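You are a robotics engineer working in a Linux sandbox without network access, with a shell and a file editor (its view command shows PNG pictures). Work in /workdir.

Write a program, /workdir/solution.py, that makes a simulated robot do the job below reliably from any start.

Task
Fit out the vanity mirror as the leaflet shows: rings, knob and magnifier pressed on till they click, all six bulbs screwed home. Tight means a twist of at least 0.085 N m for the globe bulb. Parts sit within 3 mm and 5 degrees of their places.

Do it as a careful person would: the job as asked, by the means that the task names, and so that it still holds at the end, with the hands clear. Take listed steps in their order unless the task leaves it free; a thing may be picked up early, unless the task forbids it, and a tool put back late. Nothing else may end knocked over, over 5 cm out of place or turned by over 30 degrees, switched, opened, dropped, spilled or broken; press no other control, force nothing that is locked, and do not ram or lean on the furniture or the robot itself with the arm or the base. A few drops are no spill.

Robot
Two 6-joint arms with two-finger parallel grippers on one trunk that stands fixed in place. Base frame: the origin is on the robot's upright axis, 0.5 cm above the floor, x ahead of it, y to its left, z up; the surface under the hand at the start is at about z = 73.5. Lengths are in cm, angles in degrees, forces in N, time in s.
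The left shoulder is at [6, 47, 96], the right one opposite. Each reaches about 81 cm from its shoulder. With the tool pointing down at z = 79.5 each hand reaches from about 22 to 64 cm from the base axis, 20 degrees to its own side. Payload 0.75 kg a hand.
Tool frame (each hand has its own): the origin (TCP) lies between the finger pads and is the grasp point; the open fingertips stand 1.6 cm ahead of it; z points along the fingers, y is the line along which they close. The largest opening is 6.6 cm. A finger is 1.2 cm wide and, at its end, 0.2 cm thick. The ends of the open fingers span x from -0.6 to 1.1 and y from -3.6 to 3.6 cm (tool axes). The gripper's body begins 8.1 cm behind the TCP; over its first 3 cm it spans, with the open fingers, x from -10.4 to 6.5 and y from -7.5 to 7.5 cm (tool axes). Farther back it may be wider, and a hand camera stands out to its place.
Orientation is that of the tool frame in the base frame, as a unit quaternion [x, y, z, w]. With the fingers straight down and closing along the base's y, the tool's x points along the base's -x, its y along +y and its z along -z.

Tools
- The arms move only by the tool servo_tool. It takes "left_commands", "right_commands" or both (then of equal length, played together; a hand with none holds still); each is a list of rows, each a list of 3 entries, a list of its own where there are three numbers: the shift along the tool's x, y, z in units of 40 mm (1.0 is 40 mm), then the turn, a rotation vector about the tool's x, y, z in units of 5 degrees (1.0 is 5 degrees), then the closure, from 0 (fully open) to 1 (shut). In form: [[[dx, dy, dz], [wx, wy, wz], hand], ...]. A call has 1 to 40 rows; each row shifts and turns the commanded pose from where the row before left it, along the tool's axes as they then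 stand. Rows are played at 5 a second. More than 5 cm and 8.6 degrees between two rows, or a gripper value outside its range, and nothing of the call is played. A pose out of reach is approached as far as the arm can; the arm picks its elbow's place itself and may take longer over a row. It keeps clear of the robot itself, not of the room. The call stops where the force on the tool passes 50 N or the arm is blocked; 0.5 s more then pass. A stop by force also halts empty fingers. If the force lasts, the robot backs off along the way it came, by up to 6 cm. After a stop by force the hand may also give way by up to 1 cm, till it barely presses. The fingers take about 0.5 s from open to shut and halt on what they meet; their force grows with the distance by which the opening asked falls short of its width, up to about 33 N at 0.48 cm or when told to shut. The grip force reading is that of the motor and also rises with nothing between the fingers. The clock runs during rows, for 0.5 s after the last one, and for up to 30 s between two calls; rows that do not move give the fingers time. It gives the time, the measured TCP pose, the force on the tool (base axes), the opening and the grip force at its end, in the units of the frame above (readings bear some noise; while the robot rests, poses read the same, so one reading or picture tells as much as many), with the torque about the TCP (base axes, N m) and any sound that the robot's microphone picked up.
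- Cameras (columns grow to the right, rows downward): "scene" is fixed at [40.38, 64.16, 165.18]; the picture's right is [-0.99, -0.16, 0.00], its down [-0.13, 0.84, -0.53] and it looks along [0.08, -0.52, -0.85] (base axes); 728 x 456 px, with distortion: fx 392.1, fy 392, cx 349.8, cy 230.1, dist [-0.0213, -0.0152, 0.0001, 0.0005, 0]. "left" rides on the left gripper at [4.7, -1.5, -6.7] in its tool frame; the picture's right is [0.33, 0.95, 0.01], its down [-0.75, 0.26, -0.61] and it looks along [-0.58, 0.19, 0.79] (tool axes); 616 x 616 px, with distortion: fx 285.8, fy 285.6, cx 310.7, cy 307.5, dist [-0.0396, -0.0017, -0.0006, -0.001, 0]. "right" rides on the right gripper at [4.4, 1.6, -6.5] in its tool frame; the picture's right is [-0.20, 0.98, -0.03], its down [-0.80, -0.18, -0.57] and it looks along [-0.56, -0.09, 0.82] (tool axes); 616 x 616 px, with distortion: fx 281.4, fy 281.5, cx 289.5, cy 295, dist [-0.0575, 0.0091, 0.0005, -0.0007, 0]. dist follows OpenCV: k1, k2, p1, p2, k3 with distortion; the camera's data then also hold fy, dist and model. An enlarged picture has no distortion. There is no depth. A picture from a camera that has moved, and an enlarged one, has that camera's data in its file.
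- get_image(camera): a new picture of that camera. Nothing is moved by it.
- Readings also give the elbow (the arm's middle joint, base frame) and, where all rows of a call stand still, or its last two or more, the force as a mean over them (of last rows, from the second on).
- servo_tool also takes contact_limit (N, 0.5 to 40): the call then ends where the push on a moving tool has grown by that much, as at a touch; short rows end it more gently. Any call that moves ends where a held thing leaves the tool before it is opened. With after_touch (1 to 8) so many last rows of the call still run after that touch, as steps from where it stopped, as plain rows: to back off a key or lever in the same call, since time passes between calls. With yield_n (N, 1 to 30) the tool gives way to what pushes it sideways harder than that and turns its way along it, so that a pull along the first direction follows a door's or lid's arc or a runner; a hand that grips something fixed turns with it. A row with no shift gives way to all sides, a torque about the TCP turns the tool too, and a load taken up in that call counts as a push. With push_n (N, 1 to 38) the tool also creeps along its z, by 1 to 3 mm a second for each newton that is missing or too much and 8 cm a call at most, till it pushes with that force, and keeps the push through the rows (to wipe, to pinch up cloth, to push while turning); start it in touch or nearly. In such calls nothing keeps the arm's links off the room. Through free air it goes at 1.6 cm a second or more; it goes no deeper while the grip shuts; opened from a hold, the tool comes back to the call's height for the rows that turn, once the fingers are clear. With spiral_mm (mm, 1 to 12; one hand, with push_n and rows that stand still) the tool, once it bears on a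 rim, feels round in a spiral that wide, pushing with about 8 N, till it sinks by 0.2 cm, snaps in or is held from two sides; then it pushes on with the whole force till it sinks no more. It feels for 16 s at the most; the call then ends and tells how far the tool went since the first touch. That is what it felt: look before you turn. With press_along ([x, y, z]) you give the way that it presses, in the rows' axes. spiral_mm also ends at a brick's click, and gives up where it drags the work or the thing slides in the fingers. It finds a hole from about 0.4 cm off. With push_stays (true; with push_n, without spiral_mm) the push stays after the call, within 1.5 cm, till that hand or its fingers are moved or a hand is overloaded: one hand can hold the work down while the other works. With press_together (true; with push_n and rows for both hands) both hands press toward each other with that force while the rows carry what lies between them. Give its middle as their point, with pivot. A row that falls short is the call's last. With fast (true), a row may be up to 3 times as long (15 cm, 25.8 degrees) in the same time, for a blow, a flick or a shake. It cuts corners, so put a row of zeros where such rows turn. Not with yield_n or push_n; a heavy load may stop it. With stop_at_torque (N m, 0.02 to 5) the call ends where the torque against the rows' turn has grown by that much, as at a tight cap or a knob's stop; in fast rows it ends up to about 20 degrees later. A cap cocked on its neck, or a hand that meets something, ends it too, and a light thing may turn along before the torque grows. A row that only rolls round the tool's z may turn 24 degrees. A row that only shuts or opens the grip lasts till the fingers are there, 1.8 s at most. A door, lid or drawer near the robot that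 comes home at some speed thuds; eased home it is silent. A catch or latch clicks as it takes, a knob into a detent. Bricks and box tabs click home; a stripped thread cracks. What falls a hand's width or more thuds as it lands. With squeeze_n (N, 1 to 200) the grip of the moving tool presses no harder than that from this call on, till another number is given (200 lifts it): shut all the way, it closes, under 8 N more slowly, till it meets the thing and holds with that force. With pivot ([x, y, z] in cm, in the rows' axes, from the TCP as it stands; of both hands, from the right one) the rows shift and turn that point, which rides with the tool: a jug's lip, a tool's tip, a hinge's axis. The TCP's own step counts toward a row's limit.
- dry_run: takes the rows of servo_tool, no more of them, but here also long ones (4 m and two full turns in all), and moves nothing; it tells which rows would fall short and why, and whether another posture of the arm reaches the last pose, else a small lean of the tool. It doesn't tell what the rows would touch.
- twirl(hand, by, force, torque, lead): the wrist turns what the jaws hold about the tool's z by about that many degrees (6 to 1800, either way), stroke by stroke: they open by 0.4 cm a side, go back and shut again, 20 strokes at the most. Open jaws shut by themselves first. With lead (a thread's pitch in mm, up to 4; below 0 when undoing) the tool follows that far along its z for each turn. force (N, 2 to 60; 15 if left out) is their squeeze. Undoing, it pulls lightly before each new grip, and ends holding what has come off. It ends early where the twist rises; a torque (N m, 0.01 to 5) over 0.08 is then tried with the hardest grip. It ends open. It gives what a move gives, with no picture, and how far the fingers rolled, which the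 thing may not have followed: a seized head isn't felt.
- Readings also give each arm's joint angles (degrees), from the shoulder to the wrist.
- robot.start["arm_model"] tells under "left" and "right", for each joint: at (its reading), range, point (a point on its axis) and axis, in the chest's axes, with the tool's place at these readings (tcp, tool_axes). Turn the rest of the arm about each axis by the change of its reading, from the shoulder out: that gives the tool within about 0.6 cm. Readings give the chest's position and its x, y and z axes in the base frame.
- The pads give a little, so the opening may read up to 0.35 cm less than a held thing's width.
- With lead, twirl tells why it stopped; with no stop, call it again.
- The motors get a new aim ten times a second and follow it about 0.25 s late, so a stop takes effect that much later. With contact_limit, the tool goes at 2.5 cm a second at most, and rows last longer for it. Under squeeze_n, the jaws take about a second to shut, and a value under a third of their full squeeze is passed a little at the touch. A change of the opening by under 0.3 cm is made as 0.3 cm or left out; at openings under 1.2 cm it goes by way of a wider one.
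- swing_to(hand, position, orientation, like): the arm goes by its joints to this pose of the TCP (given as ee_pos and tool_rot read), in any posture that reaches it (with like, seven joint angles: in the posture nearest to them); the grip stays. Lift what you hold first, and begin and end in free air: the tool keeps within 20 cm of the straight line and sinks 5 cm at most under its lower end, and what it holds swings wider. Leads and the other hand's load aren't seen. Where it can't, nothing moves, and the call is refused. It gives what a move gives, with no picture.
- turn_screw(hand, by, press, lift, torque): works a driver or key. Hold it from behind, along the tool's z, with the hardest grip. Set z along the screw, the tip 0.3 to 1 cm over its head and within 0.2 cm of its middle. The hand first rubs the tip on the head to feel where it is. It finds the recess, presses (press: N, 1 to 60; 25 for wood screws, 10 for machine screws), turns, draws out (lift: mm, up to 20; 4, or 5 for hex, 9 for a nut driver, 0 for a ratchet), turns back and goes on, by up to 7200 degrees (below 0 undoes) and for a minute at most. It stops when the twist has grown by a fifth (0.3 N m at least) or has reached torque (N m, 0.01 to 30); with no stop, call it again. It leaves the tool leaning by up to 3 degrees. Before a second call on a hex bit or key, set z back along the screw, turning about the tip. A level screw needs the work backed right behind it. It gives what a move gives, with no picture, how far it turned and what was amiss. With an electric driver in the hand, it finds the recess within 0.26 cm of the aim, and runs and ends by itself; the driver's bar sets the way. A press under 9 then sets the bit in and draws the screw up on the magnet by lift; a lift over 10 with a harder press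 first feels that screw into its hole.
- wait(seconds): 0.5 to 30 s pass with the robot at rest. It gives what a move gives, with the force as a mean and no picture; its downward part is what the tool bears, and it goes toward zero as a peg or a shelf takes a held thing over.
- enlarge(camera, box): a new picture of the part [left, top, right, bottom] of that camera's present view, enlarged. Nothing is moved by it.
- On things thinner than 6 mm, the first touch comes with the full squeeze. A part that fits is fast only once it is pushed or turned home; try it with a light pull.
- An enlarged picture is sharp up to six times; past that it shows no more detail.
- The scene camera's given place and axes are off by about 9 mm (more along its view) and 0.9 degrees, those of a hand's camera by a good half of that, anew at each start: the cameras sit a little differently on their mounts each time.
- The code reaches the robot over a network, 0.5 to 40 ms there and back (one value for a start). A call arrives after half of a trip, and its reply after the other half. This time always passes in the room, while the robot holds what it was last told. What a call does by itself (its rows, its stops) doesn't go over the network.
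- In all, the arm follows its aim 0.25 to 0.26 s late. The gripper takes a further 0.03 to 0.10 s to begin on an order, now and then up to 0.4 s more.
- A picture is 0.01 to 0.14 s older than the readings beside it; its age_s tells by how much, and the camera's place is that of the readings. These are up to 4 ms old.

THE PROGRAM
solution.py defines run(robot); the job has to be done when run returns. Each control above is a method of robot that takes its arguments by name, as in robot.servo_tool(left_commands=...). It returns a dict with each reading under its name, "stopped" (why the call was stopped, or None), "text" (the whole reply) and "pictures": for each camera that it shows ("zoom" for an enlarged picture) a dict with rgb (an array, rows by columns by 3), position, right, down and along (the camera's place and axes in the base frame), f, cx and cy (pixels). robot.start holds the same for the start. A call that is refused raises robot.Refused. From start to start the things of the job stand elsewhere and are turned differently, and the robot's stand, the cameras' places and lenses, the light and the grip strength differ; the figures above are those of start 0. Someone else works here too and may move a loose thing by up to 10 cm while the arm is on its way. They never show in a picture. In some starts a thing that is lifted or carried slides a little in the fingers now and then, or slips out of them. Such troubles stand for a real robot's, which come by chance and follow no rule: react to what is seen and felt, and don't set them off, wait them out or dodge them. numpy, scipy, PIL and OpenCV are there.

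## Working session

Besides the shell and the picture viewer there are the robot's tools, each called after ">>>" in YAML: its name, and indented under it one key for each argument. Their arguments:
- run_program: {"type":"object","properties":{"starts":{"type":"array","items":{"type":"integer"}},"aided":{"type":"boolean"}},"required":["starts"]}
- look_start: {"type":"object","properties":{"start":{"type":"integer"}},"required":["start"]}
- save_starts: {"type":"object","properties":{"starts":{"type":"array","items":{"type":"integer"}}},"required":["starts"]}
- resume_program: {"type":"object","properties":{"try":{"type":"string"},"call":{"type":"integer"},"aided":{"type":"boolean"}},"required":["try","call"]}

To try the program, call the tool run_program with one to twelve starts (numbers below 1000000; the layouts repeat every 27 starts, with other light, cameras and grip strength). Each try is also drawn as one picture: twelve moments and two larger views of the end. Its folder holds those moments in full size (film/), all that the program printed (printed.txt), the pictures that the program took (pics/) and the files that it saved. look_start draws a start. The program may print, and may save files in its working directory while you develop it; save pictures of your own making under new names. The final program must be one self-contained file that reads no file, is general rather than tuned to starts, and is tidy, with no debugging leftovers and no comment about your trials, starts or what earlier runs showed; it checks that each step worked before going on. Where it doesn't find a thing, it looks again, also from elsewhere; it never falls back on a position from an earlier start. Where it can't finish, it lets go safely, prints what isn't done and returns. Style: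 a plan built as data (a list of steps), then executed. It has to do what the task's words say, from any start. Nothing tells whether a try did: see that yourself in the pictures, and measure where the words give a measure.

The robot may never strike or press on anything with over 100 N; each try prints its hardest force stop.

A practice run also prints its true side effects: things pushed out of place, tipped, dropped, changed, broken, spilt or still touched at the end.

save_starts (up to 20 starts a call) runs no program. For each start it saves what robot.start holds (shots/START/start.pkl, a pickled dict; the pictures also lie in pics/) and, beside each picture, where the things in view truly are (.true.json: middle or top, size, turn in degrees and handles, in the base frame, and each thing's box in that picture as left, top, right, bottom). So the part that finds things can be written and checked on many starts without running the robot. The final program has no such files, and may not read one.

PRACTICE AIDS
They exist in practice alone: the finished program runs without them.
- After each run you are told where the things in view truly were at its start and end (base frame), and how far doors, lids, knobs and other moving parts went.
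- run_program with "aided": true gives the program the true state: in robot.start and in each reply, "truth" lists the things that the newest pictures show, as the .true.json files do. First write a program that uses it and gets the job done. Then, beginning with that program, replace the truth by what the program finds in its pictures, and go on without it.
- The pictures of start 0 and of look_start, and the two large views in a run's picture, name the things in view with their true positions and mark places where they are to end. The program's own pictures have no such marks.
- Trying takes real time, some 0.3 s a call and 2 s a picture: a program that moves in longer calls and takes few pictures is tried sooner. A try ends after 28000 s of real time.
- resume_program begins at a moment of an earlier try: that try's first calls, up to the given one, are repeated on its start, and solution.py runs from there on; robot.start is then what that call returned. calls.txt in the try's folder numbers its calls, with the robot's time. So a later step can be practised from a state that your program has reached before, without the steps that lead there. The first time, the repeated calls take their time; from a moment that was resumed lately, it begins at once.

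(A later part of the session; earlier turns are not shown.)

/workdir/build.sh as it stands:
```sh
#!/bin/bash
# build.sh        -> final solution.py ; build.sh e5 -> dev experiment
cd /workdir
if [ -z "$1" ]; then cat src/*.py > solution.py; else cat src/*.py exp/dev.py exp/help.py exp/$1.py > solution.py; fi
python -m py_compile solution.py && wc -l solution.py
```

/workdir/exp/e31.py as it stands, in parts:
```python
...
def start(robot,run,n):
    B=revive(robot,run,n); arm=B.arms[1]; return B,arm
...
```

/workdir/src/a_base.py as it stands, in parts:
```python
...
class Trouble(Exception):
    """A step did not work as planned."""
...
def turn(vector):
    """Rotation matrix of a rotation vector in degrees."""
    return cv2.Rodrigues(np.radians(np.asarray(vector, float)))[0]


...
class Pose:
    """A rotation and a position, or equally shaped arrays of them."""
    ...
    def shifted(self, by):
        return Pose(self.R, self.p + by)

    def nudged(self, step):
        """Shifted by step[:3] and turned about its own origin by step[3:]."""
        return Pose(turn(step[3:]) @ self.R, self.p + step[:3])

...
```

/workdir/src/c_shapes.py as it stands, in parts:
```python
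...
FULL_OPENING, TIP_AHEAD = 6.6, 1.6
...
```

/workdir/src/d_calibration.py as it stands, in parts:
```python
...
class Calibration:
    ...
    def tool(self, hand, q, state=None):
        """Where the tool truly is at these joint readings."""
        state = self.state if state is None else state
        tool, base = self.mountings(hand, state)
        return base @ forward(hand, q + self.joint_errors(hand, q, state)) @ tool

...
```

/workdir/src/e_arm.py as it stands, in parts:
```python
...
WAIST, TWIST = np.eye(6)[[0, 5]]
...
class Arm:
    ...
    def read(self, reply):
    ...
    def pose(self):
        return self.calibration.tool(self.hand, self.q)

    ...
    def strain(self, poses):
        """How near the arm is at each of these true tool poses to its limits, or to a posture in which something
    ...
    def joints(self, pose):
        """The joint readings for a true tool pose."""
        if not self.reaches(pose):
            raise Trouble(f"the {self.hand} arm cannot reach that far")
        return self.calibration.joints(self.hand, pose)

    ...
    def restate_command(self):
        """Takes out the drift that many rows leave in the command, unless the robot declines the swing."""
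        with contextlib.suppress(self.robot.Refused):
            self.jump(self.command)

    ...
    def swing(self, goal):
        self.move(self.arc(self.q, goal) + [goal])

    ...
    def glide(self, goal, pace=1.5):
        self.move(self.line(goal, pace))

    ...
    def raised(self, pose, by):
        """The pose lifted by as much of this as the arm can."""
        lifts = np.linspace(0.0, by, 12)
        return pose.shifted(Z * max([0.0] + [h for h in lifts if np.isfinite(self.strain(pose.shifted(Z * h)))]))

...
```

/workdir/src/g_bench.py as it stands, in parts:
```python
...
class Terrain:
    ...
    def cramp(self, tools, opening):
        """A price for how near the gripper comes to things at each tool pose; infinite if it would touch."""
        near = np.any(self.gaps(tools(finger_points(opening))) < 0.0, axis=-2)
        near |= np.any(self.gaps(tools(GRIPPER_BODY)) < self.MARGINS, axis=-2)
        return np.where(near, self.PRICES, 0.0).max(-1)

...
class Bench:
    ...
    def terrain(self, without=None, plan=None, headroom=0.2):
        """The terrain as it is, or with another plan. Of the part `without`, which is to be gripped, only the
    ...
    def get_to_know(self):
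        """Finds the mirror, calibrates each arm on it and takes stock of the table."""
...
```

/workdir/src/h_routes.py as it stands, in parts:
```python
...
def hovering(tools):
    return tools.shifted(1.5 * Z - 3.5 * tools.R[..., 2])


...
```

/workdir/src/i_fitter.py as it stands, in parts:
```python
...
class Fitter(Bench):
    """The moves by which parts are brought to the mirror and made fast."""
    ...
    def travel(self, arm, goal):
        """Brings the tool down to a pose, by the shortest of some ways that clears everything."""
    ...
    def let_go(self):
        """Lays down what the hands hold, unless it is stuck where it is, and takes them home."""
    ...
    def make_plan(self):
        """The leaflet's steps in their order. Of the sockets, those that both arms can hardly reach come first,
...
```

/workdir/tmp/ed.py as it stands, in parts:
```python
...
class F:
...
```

View /workdir/tmp/last.png

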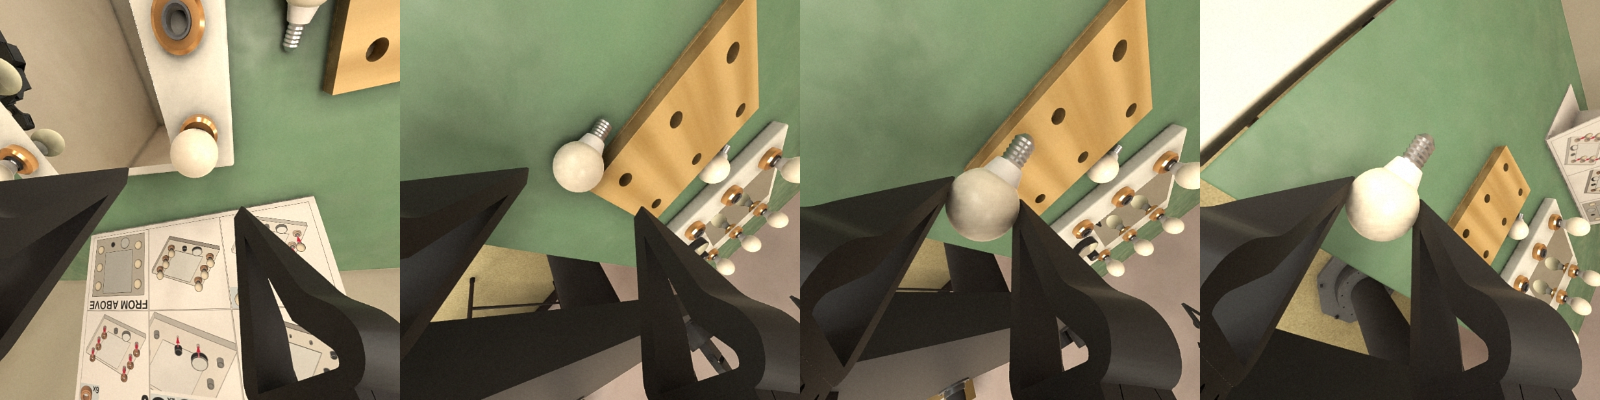

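```bash
cd /workdir && cat > solution.py <<'E'
def run(robot):
    s=robot.start
    print({k:v for k,v in s.items() if k.startswith('left') or k in('stopped','text','t')})
    print(s.get('arm_model',{}).get('left'))
E
cat exp/help.py | head -60
```

```text
def P_(t): return t and Pose(t[1],t[2])
KINDS={k.name:k for k,_ in PARTS}
def part_(t): return t and Part(KINDS[t[1]],P_(t[2]))
def seat_(s): return next(x for x in SOCKETS+[THIN_PEG,THICK_PEG] if np.allclose(x,s))
def rebuild(st):
    B=Fitter.__new__(Fitter); B.calibration=Calibration(); B.calibration.state=st['cal'].copy(); B.calibration.covariance=st['cov'].astype(float); B.arms=[]
    for t in st['arms']:
        a=Arm.__new__(Arm); a.calibration=B.calibration; a.hand,a.q,a.command,a.load,a.mount,a.opening,a.force,a.leads=t[1],t[2],t[3],part_(t[4]),P_(t[5]),t[6],t[7],t[8]; a.given_mount=P_(t[10])
        a.way,a.closure=t[11:13] if len(t)>11 else (-np.ones(6),0.); a.clicked=False; a.stopped=None; a.stops_in_a_row=0; a.shunned=[]; B.missed=[]; B.setbacks=0
        a.palette=Palette.__new__(Palette); a.palette.table,a.palette.white=t[9] or (None,None); a.palette.grey=a.palette.white; B.arms.append(a)
    B.loose=[part_(t) for t in st['loose'] or []]; B.plan=[Step(KINDS[t[1]],seat_(t[2]),t[3],t[4]) for t in st['plan'] or []]; B.rack=P_(st['rack']); B.leaflet=P_(st['leaflet'])
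    if st.get('on_table') is None: B.on_table=np.zeros(CHART_SIZE,np.uint8); paint(B.on_table,np.transpose(combinations((30,80),(-52,52))),1)
    elif st['on_table'] is not False: B.on_table=np.unpackbits(st['on_table'])[:CHART_SIZE[0]*CHART_SIZE[1]].reshape(CHART_SIZE)
    B.mirror_at_first=B.mirror
    return B
def revive(robot,run,n):
    L=pickle.load(open(f'/workdir/runs/{run}/log.pkl','rb')); B=rebuild([e for e in L if e.get('state') and e['n']==n][-1]['state']); FIT[0]=B
    for a in B.arms: a.robot=robot
    robot.n=n; return B
def revive_at(robot,run,n):
    """state at any call n: last full state, last follow, then rolls and grips"""
    L=pickle.load(open(f'/workdir/runs/{run}/log.pkl','rb')); B=rebuild([e for e in L if e.get('state') and e['n']<=n][-1]['state']); FIT[0]=B
    for a in B.arms:
        a.robot=robot; k=[e for e in L if e.get('tag')=='<follow' and e['n']<=n and e['args'][0][1]==a.hand][-1]; t=k['args'][0]
        a.command,a.leads,a.way,a.closure,a.load=t[3],t[8],t[11],t[12],part_(t[4])
        for e in L:
            rows=e.get('kw',{}).get(a.hand+'_commands')
            if rows and k['n']<e['n']<=n: a.command=a.command+TWIST*SIDE[a.hand]*5*sum(r[1][2] for r in rows); a.closure=rows[-1][2]
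        a.read(robot.start) if a.hand+'_ee_pos' in robot.start else None; a.clicked=False
    robot.n=n; return B
```

>>> resume_program:
  try: "073_start689"
  call: 892

```text
start 689: the program ran to its end; ended at 1504 s after 0 calls; force stops 0; side effects: van bulb0 is still touched; picture: runs/074_start689/film.png
truly, at the start (base frame, cm): vanity mirror middle [46.1, 2.0, 76.7], turned -93.0 degrees; trim ring middle [31.8, -27.8, 75.2], turned -63.0 degrees; trim ring middle [50.9, -38.6, 75.2], turned -4.0 degrees; trim ring middle [44.3, -40.1, 75.2], turned 27.0 degrees; trim ring middle [42.0, -21.9, 75.2], turned 15.0 degrees; trim ring middle [64.7, -13.6, 75.2], turned -56.0 degrees; trim ring middle [54.0, -28.2, 75.2], turned 166.0 degrees; globe bulb middle [37.7, 39.1, 76.1], turned -94.0 degrees; globe bulb middle [29.5, 27.7, 76.2], turned -98.0 degrees; globe bulb middle [47.0, 42.1, 76.1], turned -106.0 degrees; globe bulb middle [47.5, 21.9, 76.1], turned -104.0 degrees; globe bulb middle [60.3, 44.8, 76.1], turned -23.0 degrees; globe bulb middle [62.6, 22.4, 76.1], turned -99.0 degrees; dimmer knob middle [54.0, -20.4, 75.5], turned -101.0 degrees; magnifying mirror middle [68.7, -20.7, 75.3], turned -94.0 degrees; bulb rack middle [44.9, 30.8, 75.6], turned -90.0 degrees
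truly, at the end (base frame, cm): vanity mirror middle [45.1, 1.3, 76.7], turned -95.0 degrees; trim ring middle [44.5, -10.3, 77.9], turned -72.0 degrees; trim ring middle [46.7, 12.8, 77.9], turned -65.0 degrees; trim ring middle [52.9, -11.1, 77.9], turned -147.0 degrees; trim ring middle [36.0, -9.5, 77.9], turned 45.0 degrees; trim ring middle [38.2, 13.6, 77.9], turned -27.0 degrees; trim ring middle [55.2, 12.0, 77.9], turned -144.0 degrees; globe bulb middle [38.1, 39.3, 82.7], turned -94.0 degrees; globe bulb middle [55.2, 12.0, 80.5], turned 0.0 degrees; globe bulb middle [44.5, -10.3, 80.5], turned 59.0 degrees; globe bulb middle [47.5, 21.9, 76.1], turned -104.0 degrees; globe bulb middle [52.9, -11.1, 80.5], turned 57.0 degrees; globe bulb middle [36.0, -9.5, 80.5], turned 90.0 degrees; dimmer knob middle [34.8, -1.7, 78.1], turned -103.0 degrees; magnifying mirror middle [35.5, 5.7, 78.0], turned -53.0 degrees; bulb rack middle [44.9, 30.8, 75.6], turned -90.0 degrees
{'stopped': None, 'text': "t: 1504.0\nleft_ee_pos: [37.0, 40.03, 84.28]\nleft_tool_rot: [0.943, 0.237, 0.062, 0.227]\nleft_wrist_force: [-1.1, 0.3, -4.6]\nleft_torque: [0.07, -0.14, 0.08]\nleft_grip_width: 3.78\nleft_grip_force: 14.8\nleft_joint angles: [-2.1, 3.8, 0.0, 137.8, 46.3, 34.2, 167.9]\nleft_elbow: [13.91, 47.29, 125.51]\nright_ee_pos: [42.03, -47.07, 98.1]\nright_tool_rot: [0.001, 1.0, 0.002, 0.003]\nright_wrist_force: [0.8, -0.7, 0.1]\nright_torque: [0.0, 0.06, 0.0]\nright_grip_width: 6.56\nright_grip_force: 0.1\nright_joint angles: [-0.2, 1.9, 0.0, 103.0, 0.2, 74.9, -0.2]\nright_elbow: [13.01, -46.99, 125.8]\nleft joints allow a turn about the tool's z of: [340.0, 0.0]\nchest position: [0.0, -0.01, 96.01]\nchest axes: [[1.0, 0.0, 0.0], [0.0, 1.0, 0.0], [0.0, 0.0, 1.0]]", 't': 1504.0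, 'left_ee_pos': [37.0, 40.03, 84.28], 'left_tool_rot': [0.943, 0.237, 0.062, 0.227], 'left_wrist_force': [-1.1, 0.3, -4.6], 'left_torque': [0.07, -0.14, 0.08], 'left_grip_width': 3.78, 'left_grip_force': 14.8, 'left_joint angles': [-2.1, 3.8, 0.0, 137.8, 46.3, 34.2, 167.9], 'left_elbow': [13.91, 47.29, 125.51], "left joints allow a turn about the tool's z of": [340.0, 0.0]}
{'at': [44.66, 23.74, 0.0, 75.16, -0.04, 81.85, 44.55], 'range': [[-175.0, 175.0], [-104.0, 70.0], [0.0, 0.0], [2.0, 178.0], [-175.0, 175.0], [-105.0, 126.0], [-175.0, 175.0]], 'point': [[6.0, 47.0, -4.8], [6.0, 47.0, 0.0], [6.0, 47.0, 0.0], [18.47, 34.68, 25.06], [32.52, 20.79, 21.97], [39.55, 13.85, 20.42], [39.46, 13.95, 9.95]], 'axis': [[0.0, 0.0, -1.0], [0.7028, 0.7113, 0.0], [0.0, 0.0, 0.0], [0.7028, 0.7113, 0.0], [-0.7028, 0.6944, 0.1546], [0.7029, 0.7113, 0.0007], [0.0087, -0.0096, 0.9999]], 'slides': [False, False, False, False, False, False, False], 'tcp': [39.39, 14.04, 0.45], 'tool_axes': [[-1.0, 0.0012, 0.008], [0.0012, 1.0, 0.0096], [-0.008, 0.0096, -0.9999]]}
```

>>> resume_program:
  try: "073_start689"
  call: 894

```text
start 689: the program ran to its end; ended at 1505 s after 0 calls; force stops 0; side effects: van bulb0 is still touched; picture: runs/075_start689/film.png
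truly, at the start (base frame, cm): vanity mirror middle [46.1, 2.0, 76.7], turned -93.0 degrees; trim ring middle [31.8, -27.8, 75.2], turned -63.0 degrees; trim ring middle [50.9, -38.6, 75.2], turned -4.0 degrees; trim ring middle [44.3, -40.1, 75.2], turned 27.0 degrees; trim ring middle [42.0, -21.9, 75.2], turned 15.0 degrees; trim ring middle [64.7, -13.6, 75.2], turned -56.0 degrees; trim ring middle [54.0, -28.2, 75.2], turned 166.0 degrees; globe bulb middle [37.7, 39.1, 76.1], turned -94.0 degrees; globe bulb middle [29.5, 27.7, 76.2], turned -98.0 degrees; globe bulb middle [47.0, 42.1, 76.1], turned -106.0 degrees; globe bulb middle [47.5, 21.9, 76.1], turned -104.0 degrees; globe bulb middle [60.3, 44.8, 76.1], turned -23.0 degrees; globe bulb middle [62.6, 22.4, 76.1], turned -99.0 degrees; dimmer knob middle [54.0, -20.4, 75.5], turned -101.0 degrees; magnifying mirror middle [68.7, -20.7, 75.3], turned -94.0 degrees; bulb rack middle [44.9, 30.8, 75.6], turned -90.0 degrees
truly, at the end (base frame, cm): vanity mirror middle [45.1, 1.3, 76.7], turned -95.0 degrees; trim ring middle [44.5, -10.3, 77.9], turned -72.0 degrees; trim ring middle [46.7, 12.8, 77.9], turned -65.0 degrees; trim ring middle [52.9, -11.1, 77.9], turned -147.0 degrees; trim ring middle [36.0, -9.5, 77.9], turned 45.0 degrees; trim ring middle [38.2, 13.6, 77.9], turned -27.0 degrees; trim ring middle [55.2, 12.0, 77.9], turned -144.0 degrees; globe bulb middle [38.1, 39.2, 86.7], turned -94.0 degrees; globe bulb middle [55.2, 12.0, 80.5], turned 0.0 degrees; globe bulb middle [44.5, -10.3, 80.5], turned 59.0 degrees; globe bulb middle [47.5, 21.9, 76.1], turned -104.0 degrees; globe bulb middle [52.9, -11.1, 80.5], turned 57.0 degrees; globe bulb middle [36.0, -9.5, 80.5], turned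 90.0 degrees; dimmer knob middle [34.8, -1.7, 78.1], turned -103.0 degrees; magnifying mirror middle [35.5, 5.7, 78.0], turned -53.0 degrees; bulb rack middle [44.9, 30.8, 75.6], turned -90.0 degrees
{'stopped': None, 'text': "t: 1505.1\nleft_ee_pos: [37.03, 39.87, 88.27]\nleft_tool_rot: [0.942, 0.229, 0.069, 0.235]\nleft_wrist_force: [-0.7, -0.1, -4.5]\nleft_torque: [0.04, -0.15, 0.08]\nleft_grip_width: 3.78\nleft_grip_force: 14.8\nleft_joint angles: [-2.4, -3.1, 0.0, 136.1, 40.6, 40.3, 175.0]\nleft_elbow: [10.31, 47.19, 126.31]\nleft hand out of reach, approached as far as the arm can: row 2 (row 2: joint 6 at its end (1 is at the shoulder); short by 1.0 cm and 0.0 degrees)\nright_ee_pos: [42.03, -47.07, 98.1]\nright_tool_rot: [0.001, 1.0, 0.002, 0.003]\nright_wrist_force: [0.8, -0.7, 0.1]\nright_torque: [0.0, 0.06, 0.0]\nright_grip_width: 6.56\nright_grip_force: 0.1\nright_joint angles: [-0.2, 1.9, 0.0, 103.0, 0.2, 74.9, -0.2]\nright_elbow: [13.01, -46.99, 125.8]\nleft joints allow a turn about the tool's z of: [350.0, 0.0]\nchest position: [0.0, -0.01, 96.01]\nchest axes: [[1.0, 0.0, 0.0], [0.0, 1.0, 0.0], [0.0, 0.0, 1.0]]", 't': 1505.1, 'left_ee_pos': [37.03, 39.87, 88.27], 'left_tool_rot': [0.942, 0.229, 0.069, 0.235], 'left_wrist_force': [-0.7, -0.1, -4.5], 'left_torque': [0.04, -0.15, 0.08], 'left_grip_width': 3.78, 'left_grip_force': 14.8, 'left_joint angles': [-2.4, -3.1, 0.0, 136.1, 40.6, 40.3, 175.0], 'left_elbow': [10.31, 47.19, 126.31], 'left hand out of reach, approached as far as the arm can': 'row 2 (row 2: joint 6 at its end (1 is at the shoulder); short by 1.0 cm and 0.0 degrees)', "left joints allow a turn about the tool's z of": [350.0, 0.0]}
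{'at': [44.66, 23.74, 0.0, 75.16, -0.04, 81.85, 44.55], 'range': [[-175.0, 175.0], [-104.0, 70.0], [0.0, 0.0], [2.0, 178.0], [-175.0, 175.0], [-105.0, 126.0], [-175.0, 175.0]], 'point': [[6.0, 47.0, -4.8], [6.0, 47.0, 0.0], [6.0, 47.0, 0.0], [18.47, 34.68, 25.06], [32.52, 20.79, 21.97], [39.55, 13.85, 20.42], [39.46, 13.95, 9.95]], 'axis': [[0.0, 0.0, -1.0], [0.7028, 0.7113, 0.0], [0.0, 0.0, 0.0], [0.7028, 0.7113, 0.0], [-0.7028, 0.6944, 0.1546], [0.7029, 0.7113, 0.0007], [0.0087, -0.0096, 0.9999]], 'slides': [False, False, False, False, False, False, False], 'tcp': [39.39, 14.04, 0.45], 'tool_axes': [[-1.0, 0.0012, 0.008], [0.0012, 1.0, 0.0096], [-0.008, 0.0096, -0.9999]]}
```

>>> save_starts:
  starts: [689]

```text
shots/689: start.pkl, pics/000_scene.true.json, pics/000_right.true.json, pics/000_left.true.json
```

```bash
cd /workdir && cp bak/solution_ctx14a.py solution.py && cat > tmp/oor.py <<'E'
import pickle,sys,glob,numpy as np,collections,gc
np.set_printoptions(precision=1,suppress=True,linewidth=200)
K=collections.Counter(); N=0
for d in sorted(sum((glob.glob(f'/workdir/runs/{r}*') for r in sys.argv[1:]),[])):
    try: L=pickle.load(open(d+'/log.pkl','rb'))
    except Exception: continue
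    N+=1; t=0; stack=[]
    for i,e in enumerate(L):
        if e['call']=='note':
            g=e['tag']
            if g[0]=='>': stack.append(g[1:])
            elif stack: stack.pop()
            if g=='<follow':
                a=e['args'][0]
                if np.abs(a[2]-a[3]).max()>8: print('   FAR',d[-12:],e['n'],a[2],a[3]-a[2],stack[-2:])
            continue
        r=e['r']
        for k in r:
            if not k.startswith('stopped in'): K[k]+=1
            if 'reach' in k:
                h=k.split()[0]; rows=e['kw'].get(h+'_commands',[])
                print(d[-12:],e['n'],stack[-3:],len(rows),'dt %.1f'%(r['t']-t),r[k].replace(' (1 is at the shoulder)','')[:110],np.array(r[h+'_joint angles']))
        t=r.get('t',t)
    del L; gc.collect()
print(N,[(k,v) for k,v in K.items() if v<3000])
E
python tmp/oor.py 058 063 070 071 072 2>&1 | cut -c1-260 | tail -60
```

```text
070_start615 277 ['carry_out', 'press'] 4 dt 0.8 row 1 (row 1: joint 2 at its end; short by 1.0 cm and 1.0 degrees) [ 37.7  67.3   0.   37.1   3.   37.5 -13.8]
071_start636 180 ['carry_out', 'press'] 4 dt 0.7 row 1 (row 1: joint 2 at its end; short by 1.2 cm and 1.0 degrees) [ 36.1  66.6   0.   38.6  24.9  38.8 -36.1]
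071_start636 182 ['carry_out', 'press'] 4 dt 0.7 row 1 (row 1: joint 2 at its end; short by 0.7 cm and 0.0 degrees) [ 36.1  65.8   0.   40.8  26.   36.7 -36.8]
071_start636 184 ['carry_out', 'press'] 4 dt 0.7 row 1 (row 1: joint 2 at its end; short by 0.7 cm and 0.0 degrees) [ 36.2  65.5   0.   41.5  26.   36.  -36.7]
072_start680 500 ['carry_out', 'put_on', 'feel_round'] 3 dt 13.2 row 3 (row 3: joint 2 at its end; short by 0.0 cm and 0.0 degrees) [ 68.8  63.8   0.   43.8  10.4  30.  -11.2]
60 [('arm_model', 60), ('heard', 466), ('the left tool went since the first touch', 14), ('the right tool went since the first touch', 59), ('stops so far', 2185), ('right hand out of reach, approached as far as the arm can', 2), ('left hand out of reach, appr
```

```bash
cd /workdir && md5sum solution.py bak/solution_ctx14a.py && diff -r src bak/src_ctx14a && echo same && sed -n 1,90p src/d_calibration.py && grep -n "raised(\|\.reaches(\|\.line(\|\.arc(\|\.jump(\|\.stopped" src/*.py
```

```text
17d4279d8d785ea1f860a9a87eb2457b  solution.py
17d4279d8d785ea1f860a9a87eb2457b  bak/solution_ctx14a.py
same


# ---------------------------------------------------------------- calibration

class Calibration:
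    """A Kalman filter over the mirror's place and over what each arm's readings miss: the joints' zero
    points, their sag, and how the tool and the shoulder sit."""

    ARM_SPREAD = [2.0] * 6 + [0.3] * 4 + [0.1] * 3 + [0.4] * 3 + [0.4] * 3 + [0.3] * 3
    SLOTS = {"left": slice(0, 22), "right": slice(22, 44), "mirror": slice(44, 48)}
    VIEW_NOISE = spread([0.025] * 3, [0.07] * 3)

    def __init__(self):
        self.forget()

    def forget(self):
        self.state = np.zeros(48)
        self.covariance = spread(self.ARM_SPREAD, self.ARM_SPREAD, np.ones(4))

    def joint_errors(self, hand, q, state):
        values = state[self.SLOTS[hand]]
        angles = np.radians([q[..., 1] + ELBOW_OFFSET, q[..., 1] + q[..., 2] - 90.0, q[..., 3], q[..., 4]])
        (sin_lift, sin_pitch, sin_roll, sin_bend), (_, cos_pitch, cos_roll, cos_bend) = np.sin(angles), np.cos(angles)
        elbow_load = cos_pitch + 0.4 * (cos_pitch * cos_bend - sin_pitch * sin_bend * cos_roll)
        loads = [0.6 * (sin_lift + elbow_load), elbow_load, cos_pitch * sin_roll * sin_bend,
                 cos_pitch * cos_bend * cos_roll - sin_pitch * sin_bend]
        return values[:6] + (np.stack(loads, -1) * values[6:10]) @ np.eye(6)[1:5]

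    def mountings(self, hand, state):
        """How the tool sits on the wrist, and the arm on the trunk."""
        values = state[self.SLOTS[hand]]
        root, tilt = shoulder(hand), turn(values[19:22])
        return Pose(turn(values[13:16]), values[10:13]), Pose(tilt, root + values[16:19] - tilt @ root)

    def tool(self, hand, q, state=None):
        """Where the tool truly is at these joint readings."""
        state = self.state if state is None else state
        tool, base = self.mountings(hand, state)
        return base @ forward(hand, q + self.joint_errors(hand, q, state)) @ tool

    def joints(self, hand, pose):
        """The joint readings at which the tool truly has this pose; NaN if out of reach."""
        tool, base = self.mountings(hand, self.state)
        q = inverse(hand, base.inverse() @ pose @ tool.inverse())
        return q - self.joint_errors(hand, q, self.state)

    def mirror(self, state=None):
        values = (self.state if state is None else state)[self.SLOTS["mirror"]]
        return upright(values[:3], values[3])

    def place_mirror(self, pose, deviations):
        slots = self.SLOTS["mirror"]
        self.state[slots] = np.r_[pose.p, heading(pose.R[:, 0])]
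        self.covariance[slots, :] = self.covariance[:, slots] = 0.0
        self.covariance[slots, slots] = spread(deviations)

    def loosen_mirror(self, shift, yaw):
        slots = self.SLOTS["mirror"]
        self.covariance[slots, slots] += spread(shift, shift, 0.0, yaw)

    def slopes(self, hand, q):
        """How the mirror, as seen from the tool, moves with each value of the state."""
        tool, mirror = self.tool(hand, q), self.mirror()
        return np.array([mirror.step_to(tool @ self.tool(hand, q, nudged).inverse() @ self.mirror(nudged))
                         for nudged in self.state + 1e-3 * np.eye(48)]).T * 1e3

    def expectation(self, hand, q):
        """The covariance of the mirror's pose in a picture taken at these readings."""
        slopes = self.slopes(hand, q)
        return slopes @ self.covariance @ slopes.T + self.view_noise(hand, q)

    def view_noise(self, hand, q):
        lever = np.eye(6)
        lever[:3, 3:] = np.radians(np.cross(np.eye(3), self.mirror().p - self.tool(hand, q).p)).T
        return lever @ self.VIEW_NOISE @ lever.T

    def learn(self, hand, q, fit):
        """Takes in a fit of the mirror to a picture whose camera was placed by the present state."""
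        seen = self.tool(hand, q).inverse() @ fit.pose
        noise, before = 4.0 * fit.covariance + self.view_noise(hand, q), self.state.copy()
        for _ in range(2):
            slopes = self.slopes(hand, q)
            miss = self.mirror().step_to(self.tool(hand, q) @ seen) + slopes @ (self.state - before)
            gain = np.linalg.solve(slopes @ self.covariance @ slopes.T + noise, slopes @ self.covariance).T
            self.state = before + gain @ miss
        self.covariance = self.covariance - gain @ slopes @ self.covariance
        self.covariance = 0.5 * (self.covariance + self.covariance.T)
src/e_arm.py:56:        self.stopped = reply.get("stopped")
src/e_arm.py:57:        self.stops_in_a_row = self.stops_in_a_row + 1 if self.stopped else 0
src/e_arm.py:91:        if not self.reaches(pose):
src/e_arm.py:105:            self.jump(self.command)
src/e_arm.py:110:        self.command = self.q.copy() if self.stopped else command
src/e_arm.py:125:            if self.stopped:
src/e_arm.py:152:            raise Trouble(f"the {self.hand} arm was stopped: {self.stopped}")
src/e_arm.py:160:        self.move(self.arc(self.q, goal) + [goal])
src/e_arm.py:171:        self.move(self.line(goal, pace))
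src/e_arm.py:177:            self.follow(self.line(goal.shifted(beyond), 1.0), free=False)
src/e_arm.py:180:            if off[2] < 0.28 and norm(flat(off)) < 0.45 or self.stopped or not self.reaches(goal.shifted(beyond)):
src/e_arm.py:191:    def raised(self, pose, by):
src/e_arm.py:197:        self.glide(self.raised(self.pose, by), 2.0)
src/e_arm.py:201:        self.follow(self.line(self.raised(self.pose, by), 1.5), free=False)
src/e_arm.py:227:        if not self.stopped:
src/e_arm.py:228:            self.jump(self.q)
src/g_bench.py:212:            arm.jump(HOME)
src/i_fitter.py:46:            start, end = (arm.raised(pose, max(self.table + level - pose.p[2], 0.0)) for pose in (arm.pose, goal))
src/i_fitter.py:49:                path = [q for ends in zip(stops, stops[1:]) for q in arm.arc(*ends)]
src/i_fitter.py:69:        lookouts = [arm.raised(goal.shifted(share * back), 5.0) for share in (1.0, 0.5, 0.0)]
src/i_fitter.py:75:            arm.glide(arm.raised(goal, 4.0), 2.5)
src/i_fitter.py:156:        arm.follow(arm.line(nip.shifted(way), 0.5), free=False)
src/i_fitter.py:185:        self.travel(arm, arm.raised(goal, 4.0))
src/i_fitter.py:201:        arm.follow(arm.line(hovering(arm.pose), 1.5), free=False)
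src/i_fitter.py:225:            arm.follow(arm.line(over(kind.entering - 0.5), 1.0), free=False)
src/i_fitter.py:228:                    arm.follow(arm.line(over(kind.entering - 0.5), 1.0), free=False)
src/i_fitter.py:230:                arm.follow(arm.line(over(kind.resting - 0.2), 0.5), free=False)
src/i_fitter.py:255:            arm.follow(arm.line(tools[count], 0.5), free=False)
src/i_fitter.py:305:            path = arm.line(over(-0.15), 1.0)
src/i_fitter.py:312:            if self.clicked or arm.stopped or arm.force[2] > 42.0:
src/i_fitter.py:380:            way_in = arm.line(at(height - 0.5 * min(angle, left) * SINKING, span[1] - span[0] > 120.0), 1.0)
src/i_fitter.py:389:            arm.follow(arm.line(hovering(at(BULB.resting)), 1.5), free=False)
src/i_fitter.py:417:            if arm.stopped or not on_globe:
```

```bash
cd /workdir && cat tmp/ed.py && python - <<'E'
exec(open('/workdir/tmp/ed.py').read())
e=F('e')
e.r('''    def strain(self, poses):
        """How near the arm is at each of these true tool poses to its limits, or to a posture in which something
        went wrong; infinite beyond the limits."""
        q = self.calibration.joints(self.hand, poses)
''','''    def strain(self, poses, coming_from=None):
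        """How near the arm is at each of these true tool poses to its limits, or to a posture in which something
        went wrong; infinite beyond the limits. Coming straight from other poses, no joint can go the long way round."""
        q = self.calibration.joints(self.hand, poses)
        if coming_from is not None:
            q -= 360.0 * np.nan_to_num(np.round((q - self.calibration.joints(self.hand, coming_from)) / 360.0))
''')
e.r('''        """Plays rows that end at this command, unless they are stopped."""
        self.read(self.robot.servo_tool(**{f"{self.hand}_commands": rows}, **options))
        self.command = self.q.copy() if self.stopped else command
''','''        """Plays rows that end at this command, unless they are stopped or a joint's end cuts them far short."""
        reply = self.robot.servo_tool(**{f"{self.hand}_commands": rows}, **options)
        self.read(reply)
        self.command = self.q.copy() if self.stopped else command
        if "out of reach" in reply["text"] and np.abs(self.command - self.q).max() > 12.0:
            self.command = self.q.copy()
            self.restate_command()
            self.stopped = "a joint is at its end"
''')
e.r('''        return [self.joints(start.nudged(share * step)) for share in shares]
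''','''        path = [self.joints(start.nudged(share * step)) for share in shares]
        if np.abs(np.array(path) - self.q).max() > 270.0:
            raise Trouble(f"the {self.hand} wrist cannot turn that far")
        return path
''')
e.r('''        lifts = np.linspace(0.0, by, 12)
        return pose.shifted(Z * max([0.0] + [h for h in lifts if np.isfinite(self.strain(pose.shifted(Z * h)))]))
''','''        lifts = [lift for lift in np.linspace(0.0, by, 12) if np.isfinite(self.strain(pose.shifted(Z * lift), pose))]
        return pose.shifted(Z * max(lifts + [0.0]))
''')
h=F('h')
h.r('''    for more in (lambda poses: 0.3 * arm.strain(poses.shifted(6.0 * Z)), lambda poses: terrain.cramp(poses, opening),
                 lambda poses: 0.5 * terrain.cramp(hovering(poses), FULL_OPENING),
                 lambda poses: 0.05 * arm.strain(hovering(poses))):
''','''    for more in (lambda poses: 0.3 * arm.strain(poses.shifted(6.0 * Z), poses),
                 lambda poses: terrain.cramp(poses, opening),
                 lambda poses: 0.5 * terrain.cramp(hovering(poses), FULL_OPENING),
                 lambda poses: 0.05 * arm.strain(hovering(poses), poses)):
''')
i=F('i')
i.r('''        lookout = min(lookouts, key=lambda pose: np.isinf(arm.strain(pose)) or pose.p[2] < lookouts[-1].p[2] - 0.5)
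''','''        lowest = lookouts[-1].p[2] - 0.5
        lookout = min(lookouts, key=lambda pose: np.isinf(arm.strain(pose, goal)) or pose.p[2] < lowest)
''')
E
diff -r bak/src_ctx14a src; cat tmp/p1.py | head -50
```

```text
import os
class F:
    def __init__(s,name):
        s.p=[f'/workdir/src/{f}' for f in os.listdir('/workdir/src') if f.startswith(name)][0] if len(name)==1 else name; s.s=open(s.p).read()
    def r(s,a,b,n=1):
        assert s.s.count(a)>=1 and (n==0 or s.s.count(a)==n),(s.s.count(a),a); s.s=s.s.replace(a,b); return s.w()
    def sub(s,a,b,new):
        i=s.s.index(a); j=s.s.index(b,i+1) if b else len(s.s); s.s=s.s[:i]+new+s.s[j:]; return s.w()
    def w(s): open(s.p,'w').write(s.s); return s
diff -r bak/src_ctx14a/e_arm.py src/e_arm.py
75c75
<     def strain(self, poses):
---
>     def strain(self, poses, coming_from=None):
77c77
<         went wrong; infinite beyond the limits."""
---
>         went wrong; infinite beyond the limits. Coming straight from other poses, no joint can go the long way round."""
78a79,80
>         if coming_from is not None:
>             q -= 360.0 * np.nan_to_num(np.round((q - self.calibration.joints(self.hand, coming_from)) / 360.0))
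108,109c110,112
<         """Plays rows that end at this command, unless they are stopped."""
<         self.read(self.robot.servo_tool(**{f"{self.hand}_commands": rows}, **options))
---
>         """Plays rows that end at this command, unless they are stopped or a joint's end cuts them far short."""
>         reply = self.robot.servo_tool(**{f"{self.hand}_commands": rows}, **options)
>         self.read(reply)
110a114,117
>         if "out of reach" in reply["text"] and np.abs(self.command - self.q).max() > 12.0:
>             self.command = self.q.copy()
>             self.restate_command()
>             self.stopped = "a joint is at its end"
168c175,178
<         return [self.joints(start.nudged(share * step)) for share in shares]
---
>         path = [self.joints(start.nudged(share * step)) for share in shares]
>         if np.abs(np.array(path) - self.q).max() > 270.0:
>             raise Trouble(f"the {self.hand} wrist cannot turn that far")
>         return path
193,194c203,204
<         lifts = np.linspace(0.0, by, 12)
<         return pose.shifted(Z * max([0.0] + [h for h in lifts if np.isfinite(self.strain(pose.shifted(Z * h)))]))
---
>         lifts = [lift for lift in np.linspace(0.0, by, 12) if np.isfinite(self.strain(pose.shifted(Z * lift), pose))]
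>         return pose.shifted(Z * max(lifts + [0.0]))
diff -r bak/src_ctx14a/h_routes.py src/h_routes.py
68c68,69
<     for more in (lambda poses: 0.3 * arm.strain(poses.shifted(6.0 * Z)), lambda poses: terrain.cramp(poses, opening),
---
>     for more in (lambda poses: 0.3 * arm.strain(poses.shifted(6.0 * Z), poses),
>                  lambda poses: terrain.cramp(poses, opening),
70c71
<                  lambda poses: 0.05 * arm.strain(hovering(poses))):
---
>                  lambda poses: 0.05 * arm.strain(hovering(poses), poses)):
diff -r bak/src_ctx14a/i_fitter.py src/i_fitter.py
70c70,71
<         lookout = min(lookouts, key=lambda pose: np.isinf(arm.strain(pose)) or pose.p[2] < lookouts[-1].p[2] - 0.5)
---
>         lowest = lookouts[-1].p[2] - 0.5
>         lookout = min(lookouts, key=lambda pose: np.isinf(arm.strain(pose, goal)) or pose.p[2] < lowest)
exec(open('tmp/off.py').read())
src=open('tmp/r1.py').read(); exec(src[src.index('def truth'):src.index('if __name__')])
MOUNT={'left':Pose(np.array([[.33,.95,.01],[-.75,.26,-.61],[-.58,.19,.79]]).T,np.array([4.7,-1.5,-6.7])),'right':Pose(np.array([[-.2,.98,-.03],[-.8,-.18,-.57],[-.56,-.09,.82]]).T,np.array([4.4,1.6,-6.5]))}
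def fake(n):
    T=truth(n); m=[t for t in T if t['name']=='vanity mirror']
    if not m: return None
    B=Bench.__new__(Bench); B.calibration=Calibration(); B.arms=[]
    for h in SIDE:
        a=Arm.__new__(Arm); a.hand=h; a.shunned=[]; a.calibration=B.calibration; a.mount=MOUNT[h]; B.arms.append(a)
    B.calibration.place_mirror(upright(np.add(m[0]['centre'],[0,0,.5]),m[0]['yaw']),[1,1,1,1])
    B.loose=[]; B.leaflet=None; B.plan=[]
    for t in T:
        if t['name'] in NAMES:
            P=truepose(t)
            if NAMES[t['name']] is BULB and t['tilt']<5: P=upright(P.p)
            B.loose.append(Part(NAMES[t['name']],P))
    r=[t for t in T if t['name']=='bulb rack'][0]; B.rack=upright([*r['centre'][:2],B.table],r['yaw'])
    B.on_table=np.zeros(CHART_SIZE,np.uint8); paint(B.on_table,np.transpose(combinations((27,80),(-52,55))),1)
    return B
def steps(B):
    hand=min(SIDE,key=lambda h:sum(radius(h,p.pose.p) for p in B.loose if p.kind is BULB))
    S=sorted(SOCKETS,key=lambda s:-radius(hand,B.mirror(s)))
    return [Step(KNOB,THIN_PEG),Step(MAGNIFIER,THICK_PEG)]+[Step(k,s) for k in (RING,BULB) for s in S]
def simulate(B):
    B.plan=steps(B); out=[]
    for s in B.plan:
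        txt=s.kind.name[0].upper()
        try:
            for k in range(6):
                r=Router(B,s); m=r.best_move()
                L=lean_of(m.part.pose@m.hold)
                if m.relay is None:
                    c=r.seating(m.arm,m.hold[None])[0]; txt+=f"{m.arm.hand[0]}{L:.0f}/{lean_of(r.seats[c.argmin()]@m.hold):.0f}:{m.cost:.0f}"
                    B.loose.remove(m.part); s.placed=s.done=True; break
                txt+=f"{m.arm.hand[0]}{L:.0f}{'g' if m.relay.p[2]>B.table+2.3 else 't'}:{m.cost:.0f}>"; m.part.pose=m.relay
        except Trouble as e: txt+='!!'+str(e)[:12]
        out.append(txt)
    return ' '.join(out)
if __name__=='__main__':
  for n in map(int,sys.argv[1:]) if sys.argv[1:] else range(27):
    B=fake(n)
    if B: t0=time.time(); s=simulate(B); print(n,len([1 for p in B.loose]),round(time.time()-t0),s,flush=True)
```

```bash
cd /workdir; cat > exp/e41.py <<'E'


def main(robot):
    f=Fitter(robot); f.get_to_know(); f.plan=f.make_plan(); a=f.arms[0]
    q=np.array([-2.1,3.8,137.8,46.3,34.2,167.9]); P=f.calibration.tool('left',q)
    f.travel(a,P); print('at',a.q,'raised',[round(a.raised(a.pose,h).p[2]-a.pose.p[2],1) for h in(2,6,12,18)])
    f.travel(a,f.calibration.tool('left',np.array([-10,0,125,10,45,-160.]))); print('travelled',a.q,a.command)
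    f.travel(a,P); print('back',a.q)
    try: a.glide(a.pose@Pose(turn(Z*-30),np.zeros(3)))
    except Trouble as e: print('T1',e,a.q)
    try: a.swing(q+TWIST*60+WAIST*10)
    except Trouble as e: print('T2',e,a.q,a.command)
    f.let_go(); print('home',a.q,a.at_home)
E
./build.sh e41; awk 'length>120' src/*.py
```

```text
2346 solution.py
```

>>> run_program:
  starts: [689]
  aided: true

```text
start 689: the program ran to its end; ended at 152 s after 78 calls; force stops 0; side effects: none; picture: runs/077_start689/film.png
truly, at the start (base frame, cm): vanity mirror middle [46.1, 2.0, 76.7], turned -93.0 degrees; trim ring middle [31.8, -27.8, 75.2], turned -63.0 degrees; trim ring middle [50.9, -38.6, 75.2], turned -4.0 degrees; trim ring middle [44.3, -40.1, 75.2], turned 27.0 degrees; trim ring middle [42.0, -21.9, 75.2], turned 15.0 degrees; trim ring middle [64.7, -13.6, 75.2], turned -56.0 degrees; trim ring middle [54.0, -28.2, 75.2], turned 166.0 degrees; globe bulb middle [37.7, 39.1, 76.1], turned -94.0 degrees; globe bulb middle [29.5, 27.7, 76.2], turned -98.0 degrees; globe bulb middle [47.0, 42.1, 76.1], turned -106.0 degrees; globe bulb middle [47.5, 21.9, 76.1], turned -104.0 degrees; globe bulb middle [60.3, 44.8, 76.1], turned -23.0 degrees; globe bulb middle [62.6, 22.4, 76.1], turned -99.0 degrees; dimmer knob middle [54.0, -20.4, 75.5], turned -101.0 degrees; magnifying mirror middle [68.7, -20.7, 75.3], turned -94.0 degrees; bulb rack middle [44.9, 30.8, 75.6], turned -90.0 degrees
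truly, at the end (base frame, cm): vanity mirror middle [46.1, 2.0, 76.7], turned -93.0 degrees; trim ring middle [31.8, -27.8, 75.2], turned -63.0 degrees; trim ring middle [50.9, -38.6, 75.2], turned -4.0 degrees; trim ring middle [44.3, -40.1, 75.2], turned 27.0 degrees; trim ring middle [42.0, -21.9, 75.2], turned 15.0 degrees; trim ring middle [64.7, -13.6, 75.2], turned -56.0 degrees; trim ring middle [54.0, -28.2, 75.2], turned 166.0 degrees; globe bulb middle [37.7, 39.1, 76.1], turned -94.0 degrees; globe bulb middle [29.5, 27.7, 76.2], turned -98.0 degrees; globe bulb middle [47.0, 42.1, 76.1], turned -106.0 degrees; globe bulb middle [47.5, 21.9, 76.1], turned -104.0 degrees; globe bulb middle [60.3, 44.8, 76.1], turned -23.0 degrees; globe bulb middle [62.6, 22.4, 76.1], turned -99.0 degrees; dimmer knob middle [54.0, -20.4, 75.5], turned -101.0 degrees; magnifying mirror middle [68.7, -20.7, 75.3], turned -94.0 degrees; bulb rack middle [44.9, 30.8, 75.6], turned -90.0 degrees
at [ -1.92   3.59 137.71  46.09  33.8  168.01] raised [np.float64(1.1), np.float64(1.1), np.float64(1.1), np.float64(0.0)]
travelled [ -10.09   -0.08  125.02   10.18   44.7  -160.21] [  -9.91   -0.23  124.46   10.16   44.81 -160.1 ]
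back [ -2.1    3.63 137.84  46.59  34.04 167.49]
T1 the left wrist cannot turn that far [ -2.1    3.63 137.84  46.59  34.04 167.49]
T2 the left arm was stopped: a joint is at its end [ -0.82   3.73 138.29  48.51  33.89 174.72] [ -0.83   3.73 138.29  48.51  33.89 174.71]
home [ -0.12   1.95 102.98  -0.11  75.06   0.01] True
calls 78 pics 26 t 152 cpu 22
```

```bash
cd /workdir && cp -r src bak/src_ctx14b && ./build.sh && cp solution.py bak/solution_ctx14b.py && ./build.sh empty
```

```text
2251 solution.py
2334 solution.py
```

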